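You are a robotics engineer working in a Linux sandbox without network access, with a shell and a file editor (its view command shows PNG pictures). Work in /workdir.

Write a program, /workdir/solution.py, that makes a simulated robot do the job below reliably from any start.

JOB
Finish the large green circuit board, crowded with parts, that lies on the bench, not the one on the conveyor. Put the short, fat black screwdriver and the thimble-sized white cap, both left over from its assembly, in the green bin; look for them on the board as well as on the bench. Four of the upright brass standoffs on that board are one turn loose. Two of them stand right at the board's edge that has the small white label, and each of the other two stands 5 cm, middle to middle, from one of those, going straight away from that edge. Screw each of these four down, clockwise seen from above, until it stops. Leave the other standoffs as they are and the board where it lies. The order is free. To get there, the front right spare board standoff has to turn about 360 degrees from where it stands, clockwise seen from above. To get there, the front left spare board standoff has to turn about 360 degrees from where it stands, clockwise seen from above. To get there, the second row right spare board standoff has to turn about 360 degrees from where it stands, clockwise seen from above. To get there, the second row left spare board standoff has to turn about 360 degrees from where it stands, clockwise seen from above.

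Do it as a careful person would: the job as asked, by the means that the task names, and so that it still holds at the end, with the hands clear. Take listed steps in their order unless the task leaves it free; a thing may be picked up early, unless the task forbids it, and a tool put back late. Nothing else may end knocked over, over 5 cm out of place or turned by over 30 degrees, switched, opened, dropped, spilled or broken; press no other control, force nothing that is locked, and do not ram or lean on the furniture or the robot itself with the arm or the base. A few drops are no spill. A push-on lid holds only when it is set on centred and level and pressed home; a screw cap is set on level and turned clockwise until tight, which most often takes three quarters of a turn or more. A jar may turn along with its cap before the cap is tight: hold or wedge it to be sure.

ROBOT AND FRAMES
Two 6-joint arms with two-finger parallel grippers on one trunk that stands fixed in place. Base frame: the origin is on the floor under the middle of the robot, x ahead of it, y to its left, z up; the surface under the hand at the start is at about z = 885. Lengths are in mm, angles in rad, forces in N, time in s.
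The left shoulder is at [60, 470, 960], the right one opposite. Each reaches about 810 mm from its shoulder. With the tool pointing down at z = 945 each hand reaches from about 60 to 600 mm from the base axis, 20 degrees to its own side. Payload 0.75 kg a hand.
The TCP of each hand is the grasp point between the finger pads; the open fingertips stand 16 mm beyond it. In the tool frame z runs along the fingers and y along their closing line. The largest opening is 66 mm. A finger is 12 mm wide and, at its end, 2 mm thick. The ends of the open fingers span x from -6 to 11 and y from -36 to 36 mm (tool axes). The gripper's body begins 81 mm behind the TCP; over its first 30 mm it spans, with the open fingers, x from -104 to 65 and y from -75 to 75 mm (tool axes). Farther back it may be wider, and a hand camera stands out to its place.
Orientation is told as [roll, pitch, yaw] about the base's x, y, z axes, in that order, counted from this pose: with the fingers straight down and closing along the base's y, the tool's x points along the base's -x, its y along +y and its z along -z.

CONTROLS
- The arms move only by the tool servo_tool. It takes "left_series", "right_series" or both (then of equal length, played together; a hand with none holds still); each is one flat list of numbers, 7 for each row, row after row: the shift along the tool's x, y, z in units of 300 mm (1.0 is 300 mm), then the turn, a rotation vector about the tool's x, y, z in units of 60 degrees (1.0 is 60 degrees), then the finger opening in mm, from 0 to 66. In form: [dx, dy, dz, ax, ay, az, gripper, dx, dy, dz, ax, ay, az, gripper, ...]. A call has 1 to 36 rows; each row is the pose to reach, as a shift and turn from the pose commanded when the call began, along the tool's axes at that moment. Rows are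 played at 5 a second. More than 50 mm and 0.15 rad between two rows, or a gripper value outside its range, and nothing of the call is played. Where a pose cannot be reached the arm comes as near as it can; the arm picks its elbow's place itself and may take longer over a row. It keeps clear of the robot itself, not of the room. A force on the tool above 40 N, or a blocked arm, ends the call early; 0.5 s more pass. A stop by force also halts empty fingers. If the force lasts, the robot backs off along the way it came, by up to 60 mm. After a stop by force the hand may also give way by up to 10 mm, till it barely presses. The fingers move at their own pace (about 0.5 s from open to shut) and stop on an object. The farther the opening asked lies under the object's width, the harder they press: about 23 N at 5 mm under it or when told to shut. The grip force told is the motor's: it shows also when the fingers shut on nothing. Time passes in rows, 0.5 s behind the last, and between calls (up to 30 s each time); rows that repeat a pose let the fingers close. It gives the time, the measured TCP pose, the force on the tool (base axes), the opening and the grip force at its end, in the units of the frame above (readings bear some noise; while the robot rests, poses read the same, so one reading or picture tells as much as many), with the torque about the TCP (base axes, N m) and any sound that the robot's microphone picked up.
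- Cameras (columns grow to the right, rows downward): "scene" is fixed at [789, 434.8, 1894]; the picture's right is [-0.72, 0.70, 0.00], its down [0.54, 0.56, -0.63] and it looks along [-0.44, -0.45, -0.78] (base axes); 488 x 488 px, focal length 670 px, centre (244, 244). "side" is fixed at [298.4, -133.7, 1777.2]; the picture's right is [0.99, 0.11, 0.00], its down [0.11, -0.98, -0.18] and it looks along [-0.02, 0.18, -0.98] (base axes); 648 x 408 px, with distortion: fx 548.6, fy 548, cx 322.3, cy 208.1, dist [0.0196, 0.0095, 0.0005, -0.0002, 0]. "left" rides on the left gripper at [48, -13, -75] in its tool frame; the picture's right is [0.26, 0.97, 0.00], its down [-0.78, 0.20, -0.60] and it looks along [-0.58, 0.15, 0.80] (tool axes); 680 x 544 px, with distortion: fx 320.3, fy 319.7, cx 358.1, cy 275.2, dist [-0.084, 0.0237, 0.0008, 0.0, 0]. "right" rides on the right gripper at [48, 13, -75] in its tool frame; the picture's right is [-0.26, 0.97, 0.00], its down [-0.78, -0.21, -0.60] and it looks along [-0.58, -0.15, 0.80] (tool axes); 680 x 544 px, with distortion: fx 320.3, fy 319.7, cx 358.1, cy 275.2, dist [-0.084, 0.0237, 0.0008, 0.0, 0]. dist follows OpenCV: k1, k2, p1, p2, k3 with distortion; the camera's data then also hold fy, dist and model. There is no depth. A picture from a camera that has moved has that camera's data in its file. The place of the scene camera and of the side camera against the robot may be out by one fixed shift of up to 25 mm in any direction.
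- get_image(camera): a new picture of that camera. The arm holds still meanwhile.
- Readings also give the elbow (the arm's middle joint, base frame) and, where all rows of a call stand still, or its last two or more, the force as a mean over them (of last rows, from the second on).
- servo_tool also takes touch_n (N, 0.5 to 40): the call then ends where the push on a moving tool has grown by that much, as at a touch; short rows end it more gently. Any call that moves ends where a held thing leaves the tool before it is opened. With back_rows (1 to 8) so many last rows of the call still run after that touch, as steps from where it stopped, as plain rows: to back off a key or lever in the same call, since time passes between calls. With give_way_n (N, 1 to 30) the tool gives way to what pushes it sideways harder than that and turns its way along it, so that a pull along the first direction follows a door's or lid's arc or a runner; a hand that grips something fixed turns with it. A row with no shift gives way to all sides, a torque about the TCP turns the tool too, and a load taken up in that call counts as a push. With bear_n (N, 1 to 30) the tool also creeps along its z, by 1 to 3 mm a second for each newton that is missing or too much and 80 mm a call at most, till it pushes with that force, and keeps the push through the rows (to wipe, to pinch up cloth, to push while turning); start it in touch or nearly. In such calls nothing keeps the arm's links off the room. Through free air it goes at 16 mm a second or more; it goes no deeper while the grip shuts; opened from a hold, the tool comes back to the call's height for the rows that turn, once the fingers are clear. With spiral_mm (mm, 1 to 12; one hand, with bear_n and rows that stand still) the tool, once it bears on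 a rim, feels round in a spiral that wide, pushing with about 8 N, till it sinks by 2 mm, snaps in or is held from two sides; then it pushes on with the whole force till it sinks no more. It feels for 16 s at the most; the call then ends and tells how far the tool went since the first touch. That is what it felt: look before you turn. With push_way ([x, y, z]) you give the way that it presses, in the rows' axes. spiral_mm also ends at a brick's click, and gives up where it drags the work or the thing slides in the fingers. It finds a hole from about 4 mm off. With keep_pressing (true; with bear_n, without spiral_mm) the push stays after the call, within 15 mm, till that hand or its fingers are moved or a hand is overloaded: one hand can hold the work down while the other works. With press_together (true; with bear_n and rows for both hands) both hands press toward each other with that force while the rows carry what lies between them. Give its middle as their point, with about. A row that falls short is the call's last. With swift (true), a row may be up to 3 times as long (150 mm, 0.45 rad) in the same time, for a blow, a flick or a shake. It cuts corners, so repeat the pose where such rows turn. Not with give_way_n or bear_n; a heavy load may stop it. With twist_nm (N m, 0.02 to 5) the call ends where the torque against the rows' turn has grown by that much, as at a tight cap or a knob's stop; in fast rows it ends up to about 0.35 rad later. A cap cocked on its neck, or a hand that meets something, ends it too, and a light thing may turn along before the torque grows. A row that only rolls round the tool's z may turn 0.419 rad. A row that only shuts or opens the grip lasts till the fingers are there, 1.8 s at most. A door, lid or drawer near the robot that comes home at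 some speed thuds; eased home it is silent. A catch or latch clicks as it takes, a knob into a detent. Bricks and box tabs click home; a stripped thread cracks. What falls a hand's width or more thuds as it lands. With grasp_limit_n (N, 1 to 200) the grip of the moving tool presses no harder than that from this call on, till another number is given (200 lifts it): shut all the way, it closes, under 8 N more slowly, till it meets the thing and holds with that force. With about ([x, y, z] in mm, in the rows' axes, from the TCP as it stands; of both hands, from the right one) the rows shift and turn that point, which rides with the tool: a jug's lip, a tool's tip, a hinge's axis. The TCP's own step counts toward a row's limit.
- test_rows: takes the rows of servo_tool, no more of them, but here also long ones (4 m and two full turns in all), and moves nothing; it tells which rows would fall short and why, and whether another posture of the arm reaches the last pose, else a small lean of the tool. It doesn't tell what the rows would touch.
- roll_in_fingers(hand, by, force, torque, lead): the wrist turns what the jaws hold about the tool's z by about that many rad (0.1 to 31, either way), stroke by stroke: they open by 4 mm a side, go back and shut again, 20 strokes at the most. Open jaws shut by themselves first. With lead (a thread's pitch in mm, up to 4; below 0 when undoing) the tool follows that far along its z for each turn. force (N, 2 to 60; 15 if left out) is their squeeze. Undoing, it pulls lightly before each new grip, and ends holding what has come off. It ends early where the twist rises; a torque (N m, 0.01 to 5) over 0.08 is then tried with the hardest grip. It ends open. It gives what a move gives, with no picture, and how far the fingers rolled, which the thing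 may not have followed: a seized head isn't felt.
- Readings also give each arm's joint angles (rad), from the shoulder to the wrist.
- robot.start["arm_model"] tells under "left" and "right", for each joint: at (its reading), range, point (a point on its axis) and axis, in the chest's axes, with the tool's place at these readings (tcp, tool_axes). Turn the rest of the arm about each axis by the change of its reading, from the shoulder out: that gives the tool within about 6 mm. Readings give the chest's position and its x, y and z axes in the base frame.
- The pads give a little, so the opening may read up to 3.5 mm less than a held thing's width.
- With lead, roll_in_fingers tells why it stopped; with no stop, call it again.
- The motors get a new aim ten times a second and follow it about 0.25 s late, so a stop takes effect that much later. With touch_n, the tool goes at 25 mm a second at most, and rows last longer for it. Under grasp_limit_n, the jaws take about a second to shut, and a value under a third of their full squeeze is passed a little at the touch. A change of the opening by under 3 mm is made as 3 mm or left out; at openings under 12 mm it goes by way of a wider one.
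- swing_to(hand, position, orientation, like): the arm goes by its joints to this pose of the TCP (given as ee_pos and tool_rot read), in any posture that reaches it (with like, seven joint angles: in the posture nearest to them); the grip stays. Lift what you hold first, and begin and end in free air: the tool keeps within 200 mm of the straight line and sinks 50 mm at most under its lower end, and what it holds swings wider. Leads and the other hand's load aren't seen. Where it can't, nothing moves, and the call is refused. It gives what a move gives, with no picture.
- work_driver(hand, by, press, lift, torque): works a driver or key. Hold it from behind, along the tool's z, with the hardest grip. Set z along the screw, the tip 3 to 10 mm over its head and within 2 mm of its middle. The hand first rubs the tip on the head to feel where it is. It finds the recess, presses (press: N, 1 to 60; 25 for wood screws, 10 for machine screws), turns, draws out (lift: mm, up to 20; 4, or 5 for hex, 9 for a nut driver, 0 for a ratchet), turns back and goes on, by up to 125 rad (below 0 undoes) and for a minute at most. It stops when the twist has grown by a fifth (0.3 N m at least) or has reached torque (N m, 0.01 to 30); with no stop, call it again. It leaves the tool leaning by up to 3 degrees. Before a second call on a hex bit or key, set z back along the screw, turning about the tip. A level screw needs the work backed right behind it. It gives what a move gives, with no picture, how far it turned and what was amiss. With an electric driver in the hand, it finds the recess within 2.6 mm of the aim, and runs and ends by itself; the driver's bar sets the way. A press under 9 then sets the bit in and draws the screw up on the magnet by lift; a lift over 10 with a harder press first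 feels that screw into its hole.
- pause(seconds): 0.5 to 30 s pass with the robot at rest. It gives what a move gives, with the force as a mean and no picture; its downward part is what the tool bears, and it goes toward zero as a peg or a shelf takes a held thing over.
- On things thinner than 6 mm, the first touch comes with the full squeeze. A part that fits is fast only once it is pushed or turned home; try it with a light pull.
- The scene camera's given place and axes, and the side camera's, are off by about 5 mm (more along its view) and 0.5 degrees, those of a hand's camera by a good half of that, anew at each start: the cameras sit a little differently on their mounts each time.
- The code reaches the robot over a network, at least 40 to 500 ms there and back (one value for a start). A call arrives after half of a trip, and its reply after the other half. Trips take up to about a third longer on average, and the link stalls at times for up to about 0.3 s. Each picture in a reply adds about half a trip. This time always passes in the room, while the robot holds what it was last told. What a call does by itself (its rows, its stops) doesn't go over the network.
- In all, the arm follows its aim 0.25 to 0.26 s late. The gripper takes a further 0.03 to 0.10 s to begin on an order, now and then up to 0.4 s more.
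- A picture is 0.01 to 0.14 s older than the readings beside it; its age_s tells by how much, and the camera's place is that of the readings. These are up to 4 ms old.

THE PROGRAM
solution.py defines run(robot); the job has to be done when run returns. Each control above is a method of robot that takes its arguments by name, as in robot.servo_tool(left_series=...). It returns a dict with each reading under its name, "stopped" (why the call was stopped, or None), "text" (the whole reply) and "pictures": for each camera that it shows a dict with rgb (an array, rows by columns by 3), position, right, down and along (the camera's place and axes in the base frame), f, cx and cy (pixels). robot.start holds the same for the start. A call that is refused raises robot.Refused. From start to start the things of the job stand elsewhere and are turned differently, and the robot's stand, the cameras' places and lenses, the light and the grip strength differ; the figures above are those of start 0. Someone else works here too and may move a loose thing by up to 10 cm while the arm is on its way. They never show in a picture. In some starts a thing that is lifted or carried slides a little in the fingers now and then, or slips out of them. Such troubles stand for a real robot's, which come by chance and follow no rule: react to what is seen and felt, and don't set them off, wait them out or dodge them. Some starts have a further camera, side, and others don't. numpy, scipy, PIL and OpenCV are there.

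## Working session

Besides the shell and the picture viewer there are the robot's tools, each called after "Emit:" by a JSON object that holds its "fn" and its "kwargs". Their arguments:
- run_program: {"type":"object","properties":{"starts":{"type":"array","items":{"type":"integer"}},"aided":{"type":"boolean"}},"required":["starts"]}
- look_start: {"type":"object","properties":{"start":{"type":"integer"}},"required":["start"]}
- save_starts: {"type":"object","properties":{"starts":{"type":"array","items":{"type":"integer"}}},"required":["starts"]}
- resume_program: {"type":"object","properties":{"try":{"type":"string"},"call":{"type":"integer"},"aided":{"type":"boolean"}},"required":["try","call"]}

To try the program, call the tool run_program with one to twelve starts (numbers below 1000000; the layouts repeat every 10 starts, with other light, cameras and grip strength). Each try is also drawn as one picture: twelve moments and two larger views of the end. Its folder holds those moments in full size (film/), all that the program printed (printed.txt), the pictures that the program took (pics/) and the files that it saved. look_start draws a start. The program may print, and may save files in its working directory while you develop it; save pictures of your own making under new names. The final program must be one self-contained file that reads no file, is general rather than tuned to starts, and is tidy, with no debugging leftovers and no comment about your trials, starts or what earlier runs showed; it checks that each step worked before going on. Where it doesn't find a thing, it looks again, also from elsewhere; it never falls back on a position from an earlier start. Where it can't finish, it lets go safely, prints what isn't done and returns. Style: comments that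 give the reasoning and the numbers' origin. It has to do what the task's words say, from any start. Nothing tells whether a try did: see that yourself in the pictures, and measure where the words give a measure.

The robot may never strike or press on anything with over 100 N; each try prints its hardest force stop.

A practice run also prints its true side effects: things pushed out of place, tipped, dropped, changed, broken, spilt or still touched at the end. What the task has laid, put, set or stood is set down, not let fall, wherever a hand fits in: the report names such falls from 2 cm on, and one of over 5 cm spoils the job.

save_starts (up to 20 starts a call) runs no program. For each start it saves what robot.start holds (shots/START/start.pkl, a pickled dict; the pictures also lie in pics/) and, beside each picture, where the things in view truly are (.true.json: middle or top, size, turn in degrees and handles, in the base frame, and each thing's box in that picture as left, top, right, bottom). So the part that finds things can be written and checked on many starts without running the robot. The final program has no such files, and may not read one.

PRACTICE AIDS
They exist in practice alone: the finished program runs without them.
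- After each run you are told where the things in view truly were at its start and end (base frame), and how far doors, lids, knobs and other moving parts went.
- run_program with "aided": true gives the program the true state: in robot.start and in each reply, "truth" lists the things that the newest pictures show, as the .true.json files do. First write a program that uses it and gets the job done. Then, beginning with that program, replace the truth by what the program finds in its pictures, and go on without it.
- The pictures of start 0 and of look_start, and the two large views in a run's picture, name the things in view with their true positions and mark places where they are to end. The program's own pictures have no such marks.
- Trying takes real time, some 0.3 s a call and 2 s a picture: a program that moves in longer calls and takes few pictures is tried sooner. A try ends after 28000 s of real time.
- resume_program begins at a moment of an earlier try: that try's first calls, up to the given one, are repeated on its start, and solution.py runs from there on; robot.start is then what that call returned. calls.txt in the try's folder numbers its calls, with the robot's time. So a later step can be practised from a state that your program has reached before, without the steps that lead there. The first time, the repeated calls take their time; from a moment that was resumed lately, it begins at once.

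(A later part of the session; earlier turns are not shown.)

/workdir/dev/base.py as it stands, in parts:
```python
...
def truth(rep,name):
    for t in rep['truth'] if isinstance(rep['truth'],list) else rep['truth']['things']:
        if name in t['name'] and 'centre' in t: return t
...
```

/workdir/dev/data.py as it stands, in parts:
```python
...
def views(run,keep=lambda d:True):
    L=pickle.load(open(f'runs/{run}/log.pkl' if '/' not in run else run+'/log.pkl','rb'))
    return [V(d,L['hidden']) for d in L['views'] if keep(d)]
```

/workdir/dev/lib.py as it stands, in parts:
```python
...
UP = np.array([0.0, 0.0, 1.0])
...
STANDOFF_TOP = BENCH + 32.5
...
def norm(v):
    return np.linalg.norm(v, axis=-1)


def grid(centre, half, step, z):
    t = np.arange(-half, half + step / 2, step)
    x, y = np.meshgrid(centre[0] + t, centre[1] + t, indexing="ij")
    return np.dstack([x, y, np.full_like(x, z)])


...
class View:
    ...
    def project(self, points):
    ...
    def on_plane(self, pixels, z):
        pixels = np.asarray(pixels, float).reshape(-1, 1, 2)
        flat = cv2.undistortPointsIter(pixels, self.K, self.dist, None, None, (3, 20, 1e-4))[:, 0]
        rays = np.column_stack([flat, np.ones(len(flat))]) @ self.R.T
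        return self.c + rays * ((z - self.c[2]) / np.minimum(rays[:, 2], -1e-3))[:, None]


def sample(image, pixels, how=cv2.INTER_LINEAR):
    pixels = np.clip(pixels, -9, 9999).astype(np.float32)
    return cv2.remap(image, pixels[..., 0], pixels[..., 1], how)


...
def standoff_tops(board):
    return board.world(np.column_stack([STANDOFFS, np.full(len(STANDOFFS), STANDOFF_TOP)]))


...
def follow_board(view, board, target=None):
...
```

View /workdir/v/m.png

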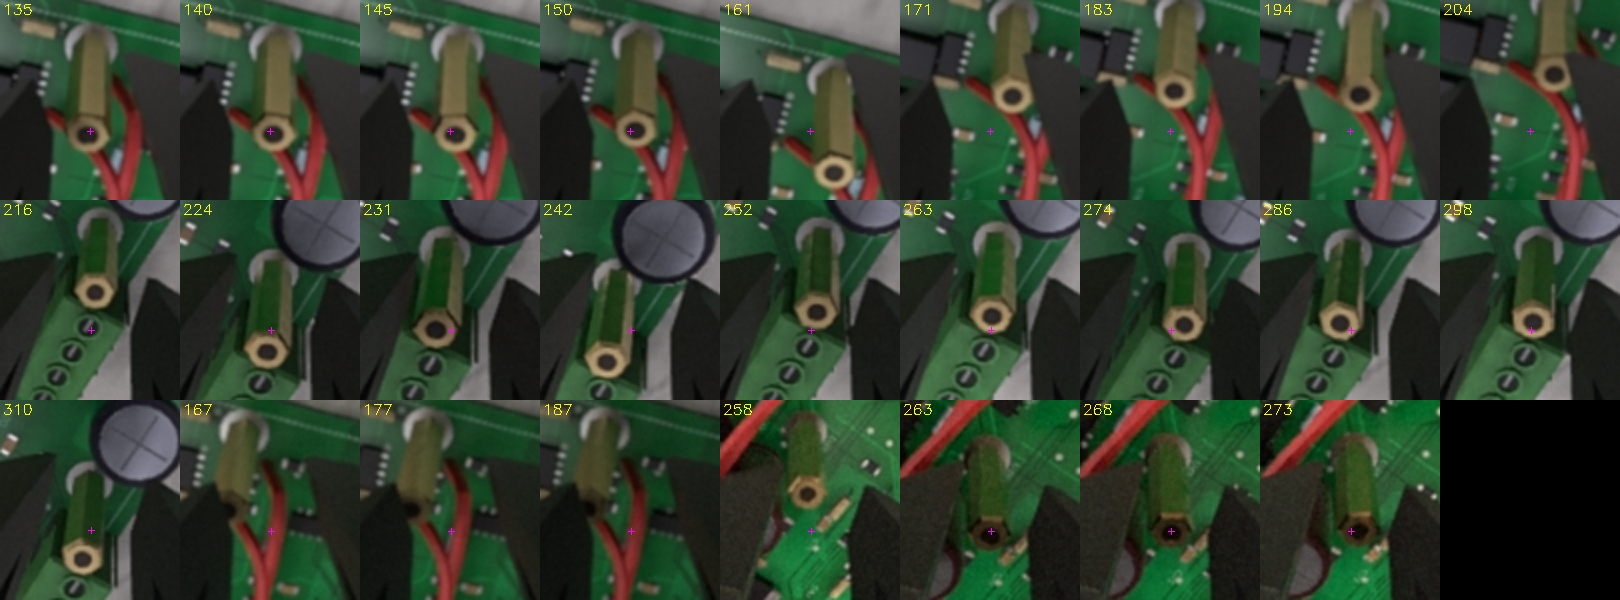

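```bash
cd /workdir && cat > dev/t18.py <<'E'
import sys; sys.path.insert(0,'dev')
from data import *; from lib import *; from mont import mont
np.set_printoptions(precision=2,suppress=True,linewidth=200)
N=['front right','front left','second row right','second row left']
def skin(view,top,shifts):
    ang=np.arange(36)*np.pi/18
    ring=np.array([[r*np.cos(a),r*np.sin(a),0] for r in (2.4,2.8,3.2,3.6) for a in ang])
    return sample(cv2.GaussianBlur(view.image[...,:2].mean(2),(0,0),.6),view.project(top+shifts[:,None]+ring),cv2.INTER_CUBIC).reshape(len(shifts),4,36),ang
def body(view,top,shifts):
    side=np.cross(UP,view.c-top); side/=norm(side); fw=np.cross(side,UP)
    t=np.arange(-3.9,4,.3); pts=np.array([a*side+3*fw-z*UP for a in t for z in np.arange(1.5,12,1.)])
    return np.stack([sample(view.image[...,c].copy(),view.project(top+shifts[:,None]+pts),cv2.INTER_CUBIC).reshape(len(shifts),len(t),-1).mean(2) for c in (0,1)],1)
def centre(view,top):
    g=grid([0,0],1.2,.1,0).reshape(-1,3); ang=np.arange(16)*np.pi/8
    L=cv2.GaussianBlur(view.image[...,:2].mean(2),(0,0),.7)
    c=lambda r:sample(L,view.project(top+g[:,None]+r*np.c_[np.cos(ang),np.sin(ang),0*ang]),cv2.INTER_CUBIC)
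    return top+g[(np.log(np.maximum(c(2.1),.02)).mean(1)-np.log(np.maximum(c(1.0),.02)).mean(1)).argmax()]
res=[]
for run in ('010_start1','010_start2','010_start3','010_start4','010_start5','010_start8'):
  prev=None
  for v in views(run,lambda d:'sight_standoff' in d['why']):
    p,R=v.pose; tops=standoff_tops(v.board); k=norm(tops[:,:2]-p[:2]).argmin()
    f=follow_board(v,v.board,k)
    if f is None or p[2]>STANDOFF_TOP+15: prev=None; continue
    top=centre(v,np.append(v.on_plane(v.project(f[1]),STANDOFF_TOP)[0,:2],STANDOFF_TOP))
    s,ang=skin(v,top,np.zeros((1,3))); h=(np.log(np.maximum(s[0],.03))*np.exp(6j*ang)).mean(1); now=v.truth[N[k]]['now']
    b=body(v,top,np.zeros((1,3)))[0]; b=np.diff(np.log(np.maximum(b,.03)),axis=1).ravel()
    if prev and prev[0]==k:
        d=now-prev[1]; rho=(h*prev[2].conj()).sum().real/norm(h)/norm(prev[2]); rb=b@prev[3]/norm(b)/norm(prev[3])
        res.append((run[-1],k,d,rho,rb,norm(h),s.mean()))
    prev=k,now,h,b
for lo,hi in ((-1,1),(27,33)):
    r=[x for x in res if lo<=x[2]<=hi]; print(lo,hi,len(r)); print(' rho',np.sort([x[3] for x in r])); print(' body',np.sort([x[4] for x in r]))
E
python dev/t18.py
```

```text
-1 1 34
 rho [0.08 0.1  0.51 0.65 0.66 0.68 0.74 0.75 0.76 0.78 0.79 0.83 0.83 0.83 0.85 0.85 0.86 0.87 0.88 0.89 0.89 0.89 0.9  0.91 0.92 0.94 0.94 0.94 0.95 0.96 0.96 0.96 0.98 0.98]
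 body [0.67 0.7  0.76 0.82 0.85 0.88 0.88 0.89 0.89 0.9  0.91 0.95 0.95 0.96 0.96 0.97 0.97 0.97 0.97 0.97 0.97 0.98 0.98 0.98 0.98 0.98 0.98 0.99 0.99 0.99 0.99 0.99 1.   1.  ]
27 33 70
 rho [-0.95 -0.95 -0.94 -0.93 -0.92 -0.91 -0.89 -0.89 -0.88 -0.87 -0.86 -0.85 -0.84 -0.82 -0.81 -0.78 -0.77 -0.74 -0.73 -0.69 -0.69 -0.67 -0.67 -0.63 -0.62 -0.61 -0.61 -0.58 -0.58 -0.53 -0.5  -0.49 -0.43
 -0.43 -0.41 -0.41 -0.36 -0.34 -0.31 -0.29 -0.29 -0.28 -0.14 -0.1  -0.04  0.    0.01  0.07  0.08  0.11  0.13  0.14  0.14  0.15  0.19  0.23  0.27  0.3   0.33  0.35  0.38  0.4   0.44  0.51  0.71  0.81
  0.81  0.89  0.9   0.92]
 body [0.   0.1  0.11 0.11 0.16 0.2  0.21 0.23 0.25 0.25 0.26 0.27 0.28 0.29 0.3  0.3  0.31 0.31 0.38 0.4  0.41 0.42 0.44 0.44 0.44 0.45 0.47 0.47 0.49 0.49 0.49 0.5  0.5  0.51 0.52 0.52 0.53 0.54 0.54
 0.57 0.57 0.6  0.63 0.64 0.65 0.65 0.65 0.66 0.67 0.68 0.68 0.69 0.69 0.7  0.71 0.71 0.72 0.72 0.73 0.74 0.74 0.74 0.75 0.76 0.77 0.78 0.78 0.8  0.8  0.82]
```

```bash
cd /workdir; ls; wc -l src/*.py dev/*.py; cat mk.sh; cat src/a_geom.py src/b_board.py
```

```text
__pycache__
dev
mk.sh
pics
runs
shots
solution.py
src
start0
v
   100 src/a_geom.py
   103 src/b_board.py
   273 src/c_arm.py
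    38 src/d_things.py
    88 src/e_plan.py
   326 src/f_job.py
    59 dev/base.py
    24 dev/common.py
    23 dev/data.py
    21 dev/e1.py
    22 dev/e2.py
    34 dev/e3.py
    39 dev/e4.py
    26 dev/e5.py
    17 dev/e6.py
    16 dev/e7.py
    59 dev/hook.py
   928 dev/lib.py
    10 dev/mont.py
     9 dev/plot.py
    19 dev/t1.py
    29 dev/t10.py
     5 dev/t11.py
    10 dev/t12.py
    10 dev/t13.py
    13 dev/t14.py
    19 dev/t15.py
    14 dev/t16.py
    13 dev/t17.py
    33 dev/t18.py
    20 dev/t2.py
     8 dev/t3.py
    35 dev/t4.py
    20 dev/t5.py
    49 dev/t6.py
    12 dev/t7.py
    46 dev/t8.py
    16 dev/t9.py
    13 dev/tab.py
    83 dev/vis.py
  2682 total
#!/bin/bash
# mk.sh        -> final ; mk.sh dev [truth kinds]
cd /workdir; cat src/*.py > dev/lib.py
if [ "$1" = dev ]; then cat src/*.py dev/hook.py > solution.py; shift; for k in "$@"; do echo "USE_TRUTH.add('$k')" >> solution.py; done; else cat src/*.py > solution.py; fi
python -m py_compile solution.py && wc -l solution.py
import copy
import itertools

import cv2
import numpy as np
from scipy.optimize import least_squares
from scipy.spatial.transform import Rotation

BENCH = 885.0
UP = np.array([0.0, 0.0, 1.0])
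DOWN = np.diag([-1.0, 1.0, -1.0])
TIP = 16.5
OPEN = 66.0
REACH = 580.0

BOARD_HALF = np.array([128.0, 114.0])
STANDOFF_TOP = BENCH + 32.5
STANDOFFS = np.array([
    [-119.0, -107.8], [-116.0, 47.0], [-66.0, -106.3], [-66.0, 52.0], [-89.0, -36.1],
    [-15.6, 49.9], [-12.0, -36.1], [-24.0, 108.0], [17.0, 108.0], [102.0, -107.8], [98.9, 43.2]])


class Trouble(Exception):
    """A step did not work and could not be mended on the spot."""


def turn(vector):
    return cv2.Rodrigues(np.asarray(vector, float))[0]


def turn_vector(matrix):
    return Rotation.from_matrix(matrix).as_rotvec()


def heading(angle):
    return np.array([np.cos(angle), np.sin(angle), 0.0])


def norm(v):
    return np.linalg.norm(v, axis=-1)


def grid(centre, half, step, z):
    t = np.arange(-half, half + step / 2, step)
    x, y = np.meshgrid(centre[0] + t, centre[1] + t, indexing="ij")
    return np.dstack([x, y, np.full_like(x, z)])


class Place:
    """Where something lies on the bench and how it is turned."""

    def __init__(self, xy, yaw=0.0, score=0.0):
        self.xy, self.yaw, self.score = np.array(xy[:2], float), float(yaw), float(score)

    def world(self, points):
        return np.asarray(points, float) @ turn(UP * self.yaw).T + [*self.xy, 0.0]

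    def local(self, points):
        return (np.asarray(points, float) - [*self.xy, 0.0]) @ turn(UP * self.yaw)


class View:
    def __init__(self, picture):
        self.K = np.array([[picture["f"], 0, picture["cx"]], [0, picture["fy"], picture["cy"]], [0, 0, 1.0]])
        self.dist = np.array(picture["dist"], float)
        axes = np.column_stack([picture["right"], picture["down"], picture["along"]])
        self.R = Rotation.from_matrix(axes).as_matrix()
        self.c = np.array(picture["position"], float)
        self.rgb = picture["rgb"].astype(np.float32)
        pixels = self.rgb[::4, ::4].reshape(-1, 3)
        high, low = pixels.max(1), pixels.min(1)
        pale = pixels[(low >= 0.7 * high) & (low >= 0.6 * np.percentile(low, 97))]
        self.image = self.rgb / np.maximum(np.median(pale if len(pale) else pixels, 0), 1.0)

    def project(self, points):
        cam = (np.asarray(points, float) - self.c) @ self.R
        depth = np.maximum(cam[..., 2], 1e-3)
        x, y = cam[..., 0] / depth, cam[..., 1] / depth
        r2 = np.minimum(x * x + y * y, 4.0)
        k1, k2, p1, p2, k3 = self.dist
        gain = 1 + r2 * (k1 + r2 * (k2 + r2 * k3))
        u = x * gain + 2 * p1 * x * y + p2 * (r2 + 2 * x * x)
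        v = y * gain + 2 * p2 * x * y + p1 * (r2 + 2 * y * y)
        return np.stack([self.K[0, 0] * u + self.K[0, 2], self.K[1, 1] * v + self.K[1, 2]], -1)

    def on_plane(self, pixels, z):
        pixels = np.asarray(pixels, float).reshape(-1, 1, 2)
        flat = cv2.undistortPointsIter(pixels, self.K, self.dist, None, None, (3, 20, 1e-4))[:, 0]
        rays = np.column_stack([flat, np.ones(len(flat))]) @ self.R.T
        return self.c + rays * ((z - self.c[2]) / np.minimum(rays[:, 2], -1e-3))[:, None]


def sample(image, pixels, how=cv2.INTER_LINEAR):
    pixels = np.clip(pixels, -9, 9999).astype(np.float32)
    return cv2.remap(image, pixels[..., 0], pixels[..., 1], how)


def shifted(image, rows, columns):
    return cv2.warpAffine(image, np.float32([[1, 0, -columns], [0, 1, -rows]]), image.shape[1::-1])


def standoff_tops(board):
    return board.world(np.column_stack([STANDOFFS, np.full(len(STANDOFFS), STANDOFF_TOP)]))


def find_rings(view, centre, half, step=0.4, dimmest=0.55):
    plane = grid(centre, half, step, STANDOFF_TOP)
    flat = sample(view.image, view.project(plane), cv2.INTER_CUBIC)
    light = cv2.GaussianBlur(0.6 * flat[..., 0] + 0.4 * flat[..., 1], (0, 0), 0.35 / step)
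    yellow = flat[..., 0] - flat[..., 2]
    darkest, ring, brass = np.full_like(light, np.inf), np.zeros_like(light), np.zeros_like(light)
    for angle in np.arange(12) * np.pi / 6:
        offset = 2.3 / step * heading(angle)[:2]
        there = shifted(light, *offset)
        darkest = np.minimum(darkest, there)
        ring += there / 12
        brass += shifted(yellow, *offset) / 12
    score = (darkest - light) / (ring + 0.1)
    peaks = ((score == cv2.dilate(score, np.ones((9, 9)))) & (score > 0.1) & (ring > dimmest)
             & (brass > 0.04 * ring) & (brass < 0.5 * ring))
    found, hole, span = [], ring - light, np.arange(-3, 4)
    for i, j in np.argwhere(peaks[3:-3, 3:-3]) + 3:
        weight = hole[i - 3:i + 4, j - 3:j + 4]
        weight = np.maximum(weight - 0.6 * weight.max(), 0)
        middle = np.array([weight.sum(1) @ span, weight.sum(0) @ span, 0]) / weight.sum()
        found.append((score[i, j] * ring[i, j], plane[i, j] + step * middle))
    found.sort(key=lambda item: -item[0])
    return view.project(np.array([point for _, point in found[:30]]).reshape(-1, 3))


def pair_up(view, tops, rings, tolerance):
    if not len(rings):
        return np.zeros(0, int), rings
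    apart = norm(view.on_plane(rings, STANDOFF_TOP)[None] - tops[:, None])
    seen = np.nonzero(apart.min(1) < tolerance)[0]
    return seen, rings[apart.argmin(1)[seen]]


def align(view, points, pixels, angle, shift):
    R, c = view.R, view.c

    def misfit(x):
        view.R, view.c = turn(x[:3]) @ R, c + x[3:]
        return np.r_[(view.project(points) - pixels).ravel() / 0.4, x[:3] / angle, x[3:] / shift]

    return misfit(least_squares(misfit, np.zeros(6), x_scale=[0.01] * 3 + [1.0] * 3, loss="soft_l1").x)


def recognise_board(view):
    rings = find_rings(view, view.on_plane([[view.K[0, 2], 170]], STANDOFF_TOP)[0], 280, 0.5)
    if len(rings) < 5:
        return None
    seen = view.on_plane(rings, STANDOFF_TOP) @ [1, 1j, 0]
    model = STANDOFFS @ [1, 1j]
    i, j = np.triu_indices(len(seen), 1)
    k, l = np.array(list(itertools.permutations(range(len(model)), 2))).T
    factor = (seen[j] - seen[i])[:, None] / (model[l] - model[k])
    a, b = np.nonzero(np.abs(np.abs(factor) - 1) < 0.15)
    factor = factor[a, b]
    origin = seen[i[a]] - factor * model[k[b]]
    apart = np.abs((origin[:, None] + factor[:, None] * model)[..., None] - seen)
    votes = np.maximum(0, 1 - (apart.min(2) / 7) ** 2).sum(1)
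    R, c, best = view.R, view.c, None
    for guess in np.argsort(-votes)[:10]:
        board = Place([origin[guess].real, origin[guess].imag], np.angle(factor[guess]))
        tops = standoff_tops(board)
        which = np.nonzero(apart[guess].min(1) < 4)[0]
        pixels = rings[apart[guess].argmin(1)[which]]
        for tolerance in (4.0, 1.5, 0.7):
            if len(which) < 3:
                break
            view.R, view.c = R, c
            align(view, tops[which], pixels, 0.06, 30.0)
            which, pixels = pair_up(view, tops, rings, tolerance)
        plausible = norm(turn_vector(view.R @ R.T)[:2]) < 0.2 and abs(view.c[2] - c[2]) < 35
        if plausible and len(which) >= (len(best[1]) + 1 if best else 5):
            best = board, which, pixels
    view.R, view.c = R, c
    return best



def follow_board(view, board, target=None):
    tops = standoff_tops(board)
    which, pixels = pair_up(view, tops, find_rings(view, board.xy, 160), 5.0)
    if target is not None and target not in which:
        rings = find_rings(view, tops[target], 8.0, dimmest=0.1)[:1]
        if len(pair_up(view, tops[[target]], rings, 5.0)[0]):
            which, pixels = np.append(which, target), np.vstack([pixels, rings])
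    pivot = tops.mean(0) if target is None else tops[target]

    def misfit(x):
        points = (tops[which] - pivot) @ turn(x[:3]).T + pivot + x[3:]
        return np.r_[x / [0.006, 0.006, 0.02, 5.0, 5.0, 1.5], (view.project(points) - pixels).ravel() / 0.6]

    while len(which) >= (1 if target in which else 3):
        x = least_squares(misfit, np.zeros(6), x_scale=[0.01] * 3 + [1.0] * 3, loss="soft_l1").x
        miss = norm(misfit(x)[6:].reshape(-1, 2))
        if miss.max() < 3:
            middle = turn(UP * x[2]) @ (np.append(board.xy, STANDOFF_TOP) - pivot) + pivot + x[3:]
            return Place(middle, board.yaw + x[2]), pivot + x[3:]
        which, pixels = np.delete(which, miss.argmax()), np.delete(pixels, miss.argmax(), 0)
    return None
```

```bash
cd /workdir; cat src/c_arm.py src/d_things.py
```

```text
JOINTS = [0, 1, 3, 4, 5, 6]
WRIST = 200.0
CALIBRATION_SPREAD = np.r_[0.1, 0.015, 0.02, 0.06, 0.04, 0.06, 50, 50, 5, 4, 4, 5, 0.005, 0.005, 0.005]


def attitude(yaw, pitch=0.0, bank=0.0):
    return turn(UP * yaw) @ turn([bank, 0, 0]) @ turn([0, -pitch, 0]) @ DOWN


def finger_outline(width):
    points, ahead = [], []
    for side in (-1, 1):
        near = np.array([8.3, side * (width / 2 + 0.15), TIP])
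        far = near - [10.0, 0, 0]
        for start, way, steps, sense in (
                (near, np.array([-1.0, 0, 0]), np.linspace(1.5, 8.5, 8), 1),
                (far, np.array([-0.15, 0, -1]), np.linspace(2, 7, 4), 1),
                (near + [0, side * 1.5, 0], np.array([0.2, side * 0.43, -1]), np.linspace(2, 18, 10), -1)):
            points += [start + t * way for t in steps]
            ahead += [start + (t + 0.01 * sense * side) * way for t in steps]
    return np.array(points), np.array(ahead)


class Arm:
    def __init__(self, robot, side):
        self.robot, self.side, self.state = robot, side, robot.start
        model = robot.start["arm_model"][side]
        chest, origin = np.array(robot.start["chest axes"]).T, np.array(robot.start["chest position"])
        self.q0 = np.array(model["at"])[JOINTS]
        self.limits = np.array(model["range"])[JOINTS]
        self.pivots = np.array(model["point"])[JOINTS] @ chest.T + origin
        self.axes = np.array(model["axis"])[JOINTS] @ chest.T
        self.axes /= norm(self.axes)[:, None]
        self.p0 = chest @ model["tcp"] + origin
        self.R0 = Rotation.from_matrix(chest @ np.array(model["tool_axes"]).T).as_matrix()
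        self.start_view = View(robot.start["pictures"][side])
        self.mount_R = self.R0.T @ self.start_view.R
        self.mount_c = self.R0.T @ (self.start_view.c - self.p0)
        self.outward = np.sign(self.pivots[1, 1])
        self.q, self.aim, self.grip = self.q0.copy(), self.q0.copy(), OPEN
        self.errors = np.zeros(15)
        self.prior, self.spread = np.zeros(15), CALIBRATION_SPREAD.copy()
        self.sightings, self.hidden, self.parked = [], None, False

    # ---- kinematics

    def chain(self, q):
        R, t, axes, pivots = np.eye(3), np.zeros(3), [], []
        for axis, pivot, angle in zip(self.axes, self.pivots, q - self.q0):
            axes.append(R @ axis)
            pivots.append(R @ pivot + t)
            step = turn(axis * angle)
            R, t = R @ step, t + R @ (pivot - step @ pivot)
        p = R @ self.p0 + t
        return p, R @ self.R0, np.vstack([np.cross(axes, p - pivots).T, np.transpose(axes)])

    def unchain(self, p, R, q):
        weight = np.r_[[1 / 300] * 3, [1.0] * 3]
        for _ in range(40):
            p1, R1, jacobian = self.chain(q)
            error = np.r_[p - p1, turn_vector(R @ R1.T)] * weight
            if norm(error) < 1e-5:
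                return q
            jacobian = jacobian * weight[:, None]
            step = np.linalg.solve(jacobian.T @ jacobian + 1e-4 * np.eye(6), jacobian.T @ error)
            q = q + step * min(1.0, 0.5 / max(np.abs(step).max(), 1e-9))
        return None

    def pose(self, q=None):
        p, R, _ = self.chain((self.q if q is None else q) + self.errors[:6])
        return p + self.errors[6:9], R

    def shoulder(self):
        return self.pivots[1] + self.errors[6:9]

    def stretch(self, p, R):
        return norm(p - WRIST * R[..., 2] - self.shoulder())

    def joints_for(self, p, R, seed=None):
        if seed is None:
            out = p[:2] - self.shoulder()[:2]
            seed = np.array([-self.outward * np.arctan2(out[1], out[0]), 0.3, 1.2, 0, 1.6, 0])
            seed[5] = turn_vector(self.pose(seed)[1].T @ R)[2] * np.sign(self.axes[5] @ self.R0[:, 2])
        q = self.unchain(p - self.errors[6:9], R, seed + self.errors[:6])
        if q is None:
            return None
        q = q - self.errors[:6]
        inside = np.all((q > self.limits[:, 0] + 0.05) & (q < self.limits[:, 1] - 0.05))
        return q if inside else None

    def softness(self, q):
        p, R = self.pose(q)
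        radius = norm((p - WRIST * R[:, 2] - self.shoulder())[:2])
        sag = np.array([0, -0.049 * radius, -7.0, 0, 0, 0])
        friction = np.array([2.7, 4 + 0.033 * radius, 7.5, 2.6, 3.8, 2.8])
        return sag / 1000, friction / 1000

    # ---- motion

    def reading(self, name):
        return np.array(self.state[f"{self.side}_{name}"])

    def call(self, control, **arguments):
        self.state = getattr(self.robot, control)(**arguments)
        R = Rotation.from_euler("xyz", self.reading("tool_rot")).as_matrix() @ DOWN
        q = self.reading("joint angles")[JOINTS]
        exact = self.unchain(self.reading("ee_pos"), R, q)
        self.q = q if exact is None else exact
        return self.state["stopped"]

    def command(self, aims, **options):
        p0, R0, _ = self.chain(self.aim)
        rows = []
        for aim in aims:
            p, R, _ = self.chain(aim)
            rows += [*(R0.T @ (p - p0) / 300), *(turn_vector(R0.T @ R) / (np.pi / 3)), self.grip]
        stopped = self.call("servo_tool", **{f"{self.side}_series": [float(x) for x in rows]}, **options)
        self.aim = self.q.copy() if stopped else aims[-1]
        return stopped

    def follow(self, path):
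        sag, friction = self.softness(self.q)
        lead, held, aims = np.clip((self.aim - self.q - sag) / friction, -1.6, 1.6), self.q, []
        for q in path:
            moving, way = np.abs(q - held) > 0.001, np.sign(q - held)
            lead = np.where(moving & (way * lead < 0.6), way, lead)
            held = np.where(moving, q, held)
            sag, friction = self.softness(q)
            aims.append(q + sag + lead * friction)
        return self.command(aims + aims[-1:])

    def move(self, p, R=None, step=25.0):
        start, start_R = self.pose()
        p, R = np.asarray(p, float), start_R if R is None else R
        goal = self.joints_for(p, R)
        if goal is None:
            raise Trouble(f"the {self.side} hand cannot reach {np.round(p)}")
        swing = max(norm(turn_vector(start_R.T @ R)), abs(goal[5] - self.q[5]))
        count = int(np.ceil(max(norm(p - start) / step, swing / 0.08, 1)))
        path = []
        for s in np.arange(1, count + 1) / count:
            q = self.q + s * (goal - self.q)
            straight = self.joints_for(start + s * (p - start), self.pose(q)[1], q)
            path.append(q if straight is None else straight)
        self.parked = False
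        for first in range(0, count, 34):
            stopped = self.follow(path[first:first + 34])
            if stopped:
                self.relax()
                raise Trouble(f"the {self.side} arm was {stopped}")

    def relax(self):
        self.command([self.q + self.softness(self.q)[0]])

    def ease_down(self, p, R, tolerance=1.2):
        for height in (12.0, 4.0):
            if self.pose()[0][2] > p[2] + height + 2:
                self.move(p + height * UP, R, step=8.0)
        for _ in range(4):
            self.move(p, R, step=4.0)
            if norm(self.pose()[0] - p) < tolerance:
                break
        self.relax()
        return self.pose()[0] - p

    def fingers(self, width, force=200.0):
        self.grip = float(width)
        self.command([self.aim] * 2, grasp_limit_n=force)
        return self.opening()

    def opening(self):
        return float(self.reading("grip_width"))

    def roll(self, angle):
        count = int(np.ceil(abs(angle) / 0.14))
        way = np.eye(6)[5] * np.sign(self.axes[5] @ self.R0[:, 2])
        stopped = self.command([self.aim + way * angle * (i + 1) / count for i in range(count)])
        if stopped:
            self.relax()
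        return stopped

    def rest_place(self):
        return self.pivots[1] + [200, -130 * self.outward, 130]

    def wake(self):
        p = self.rest_place()
        self.call("swing_to", hand=self.side, position=p.tolist(), orientation=[0.0, 0.0, 0.0])
        self.aim, self.parked = self.unchain(p, DOWN, self.q), True

    def within_reach(self, p, R):
        wrist = p - WRIST * R[:, 2] - self.shoulder()
        allowed = np.sqrt(max(REACH ** 2 - wrist[2] ** 2, 0.0))
        return p - wrist * [1, 1, 0] * max(0.0, 1 - allowed / norm(wrist[:2]))

    def rise(self, z):
        p, R = self.pose()
        if p[2] < z - 3:
            self.move(self.within_reach(np.append(p[:2], z), R), R, step=12.0)

    def travel(self, p, R):
        here, here_R = self.pose()
        near = norm((p - here)[:2]) < 15 and norm(turn_vector(here_R.T @ R)) < 0.3
        if not near:
            self.rise(BENCH + 90)
            if p[2] < BENCH + 87:
                self.move(self.within_reach(np.append(p[:2], BENCH + 90), R), R)
        self.move(p, R)

    def park(self):
        if not self.parked:
            self.travel(self.rest_place(), DOWN)
            self.parked = True

    # ---- the hand's camera

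    def place_camera(self, view):
        p, R = self.pose(view.q)
        view.c = p + R @ (self.mount_c + self.errors[9:12])
        view.R = R @ turn(self.errors[12:]) @ self.mount_R

    def look(self):
        view = View(self.robot.get_image(camera=self.side)["pictures"][self.side])
        R = view.R @ self.mount_R.T
        q = self.unchain(view.c - R @ self.mount_c, R, self.q)
        view.q = self.q = self.q if q is None else q
        view.arm = self
        self.place_camera(view)
        return view

    def vantage(self, point, distance, roll=0.0, lean=0.0):
        out = point[:2] - self.shoulder()[:2]
        bearing = np.arctan2(out[1], out[0])
        for lean in np.arange(lean, 1.05, 0.05):
            R = attitude(bearing, lean) @ turn([0, 0, -roll])
            p = point - distance * R[:, 2]
            if self.stretch(p, R) < REACH - 25 and self.joints_for(p, R) is not None:
                return p, R
        raise Trouble(f"the {self.side} hand cannot look at {np.round(point)}")

    def calibrate(self):
        def misfit(errors):
            self.errors = errors
            parts = [(errors - self.prior) / self.spread]
            for view, points, pixels in self.sightings:
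                self.place_camera(view)
                parts.append((view.project(points) - pixels).ravel() / 0.7)
            return np.concatenate(parts)

        misfit(least_squares(misfit, self.errors, x_scale=self.spread, loss="cauchy", f_scale=2.5).x)
        return [norm(view.project(points) - pixels) for view, points, pixels in self.sightings]

    def find_fingers(self, views):
        grey = cv2.GaussianBlur(np.max([view.image.mean(2) for view in views], 0), (0, 0), 0.7)
        view = copy.copy(views[0])
        view.R, view.c = self.mount_R, self.mount_c
        points, ahead = finger_outline(self.opening())
        along = view.project(ahead) - view.project(points)
        outward = along[:, ::-1] * [-1, 1] / norm(along)[:, None]
        shift = np.zeros(3)
        for reach, step, gap in ((13.0, 1.0, 3.0), (1.5, 0.15, 1.2)):
            t = np.arange(-reach, reach + step / 2, step)
            shifts = shift + np.array(list(itertools.product(t, t, t)))
            pixels = view.project(points - shifts[:, None])
            outer, inner = (np.minimum(sample(grey, pixels + s * gap * outward), 1.0) for s in (1, -1))
            contrast = (outer - inner).mean(1)
            shift = shifts[contrast.argmax()]
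        if contrast.max() > 0.25:
            self.prior[9:12], self.spread[9:12] = shift, [0.3, 0.3, 0.5]
            self.errors[9:12] = shift
        dark = cv2.morphologyEx((grey < 0.45).astype(np.uint8), cv2.MORPH_OPEN, np.ones((5, 5)))
        self.hidden = cv2.dilate(dark, np.ones((7, 7))) > 0


class Thing:
    def __init__(self, name, balls, hold, bite, width, opening, force, spot):
        self.name, self.balls, self.hold, self.bite = name, np.array(balls, float), np.array(hold, float), bite
        self.width, self.opening, self.force, self.spot = width, opening, force, spot
        self.round = len(balls) == 1

    def box(self):
        (u0, _, z, r0), (u1, _, _, r1) = self.balls[0], self.balls[-1]
        radius = self.balls[:, 3].max()
        return [(u0 - r0, u1 + r1, -radius, radius, z + radius)]


BIN_HALF = np.array([81.5, 53.0])
BIN_FLOOR_HALF = np.array([72.0, 44.0])
BIN_FLOOR, BIN_RIM = BENCH + 3.0, BENCH + 44.0
BIN_WALLS = [(-81.5, -72, -53, 53, 44), (72, 81.5, -53, 53, 44), (-81.5, 81.5, -53, -44, 44), (-81.5, 81.5, 44, 53, 44)]
BLACK_PARTS = [(-5, 26, -92, -60, 30), (0, 30, 42, 100, 25)]
BOARD_PARTS = ([(-128, 128, -114, 114, 5), (-128, -60, -114, 114, 28), (105, 128, -114, 114, 20), (68, 76, -114, 114, 20)]
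               + BLACK_PARTS + [(u - 4, u + 4, v - 4, v + 4, 33) for u, v in STANDOFFS])


def spot_cap(view, scene):
    return None


def spot_screwdriver(view, scene):
    return None


def spot_bin(view, scene):
    return None


CAP = Thing("cap", [(0, 0, 9, 9)], (0, 0, 7.0), 3.5, (7.0, 20.5), 36.0, 10.0, spot_cap)
SCREWDRIVER = Thing("screwdriver", [(-5, 0, 16.5, 16.5), (5, 0, 16.5, 16), (16, 0, 16.5, 12), (35, 0, 16.5, 3), (52, 0, 16.5, 3), (70, 0, 16.5, 3)],
                    (1, 0, 16.5), 5.0, (22.0, 39.0), 50.0, 200.0, spot_screwdriver)
```

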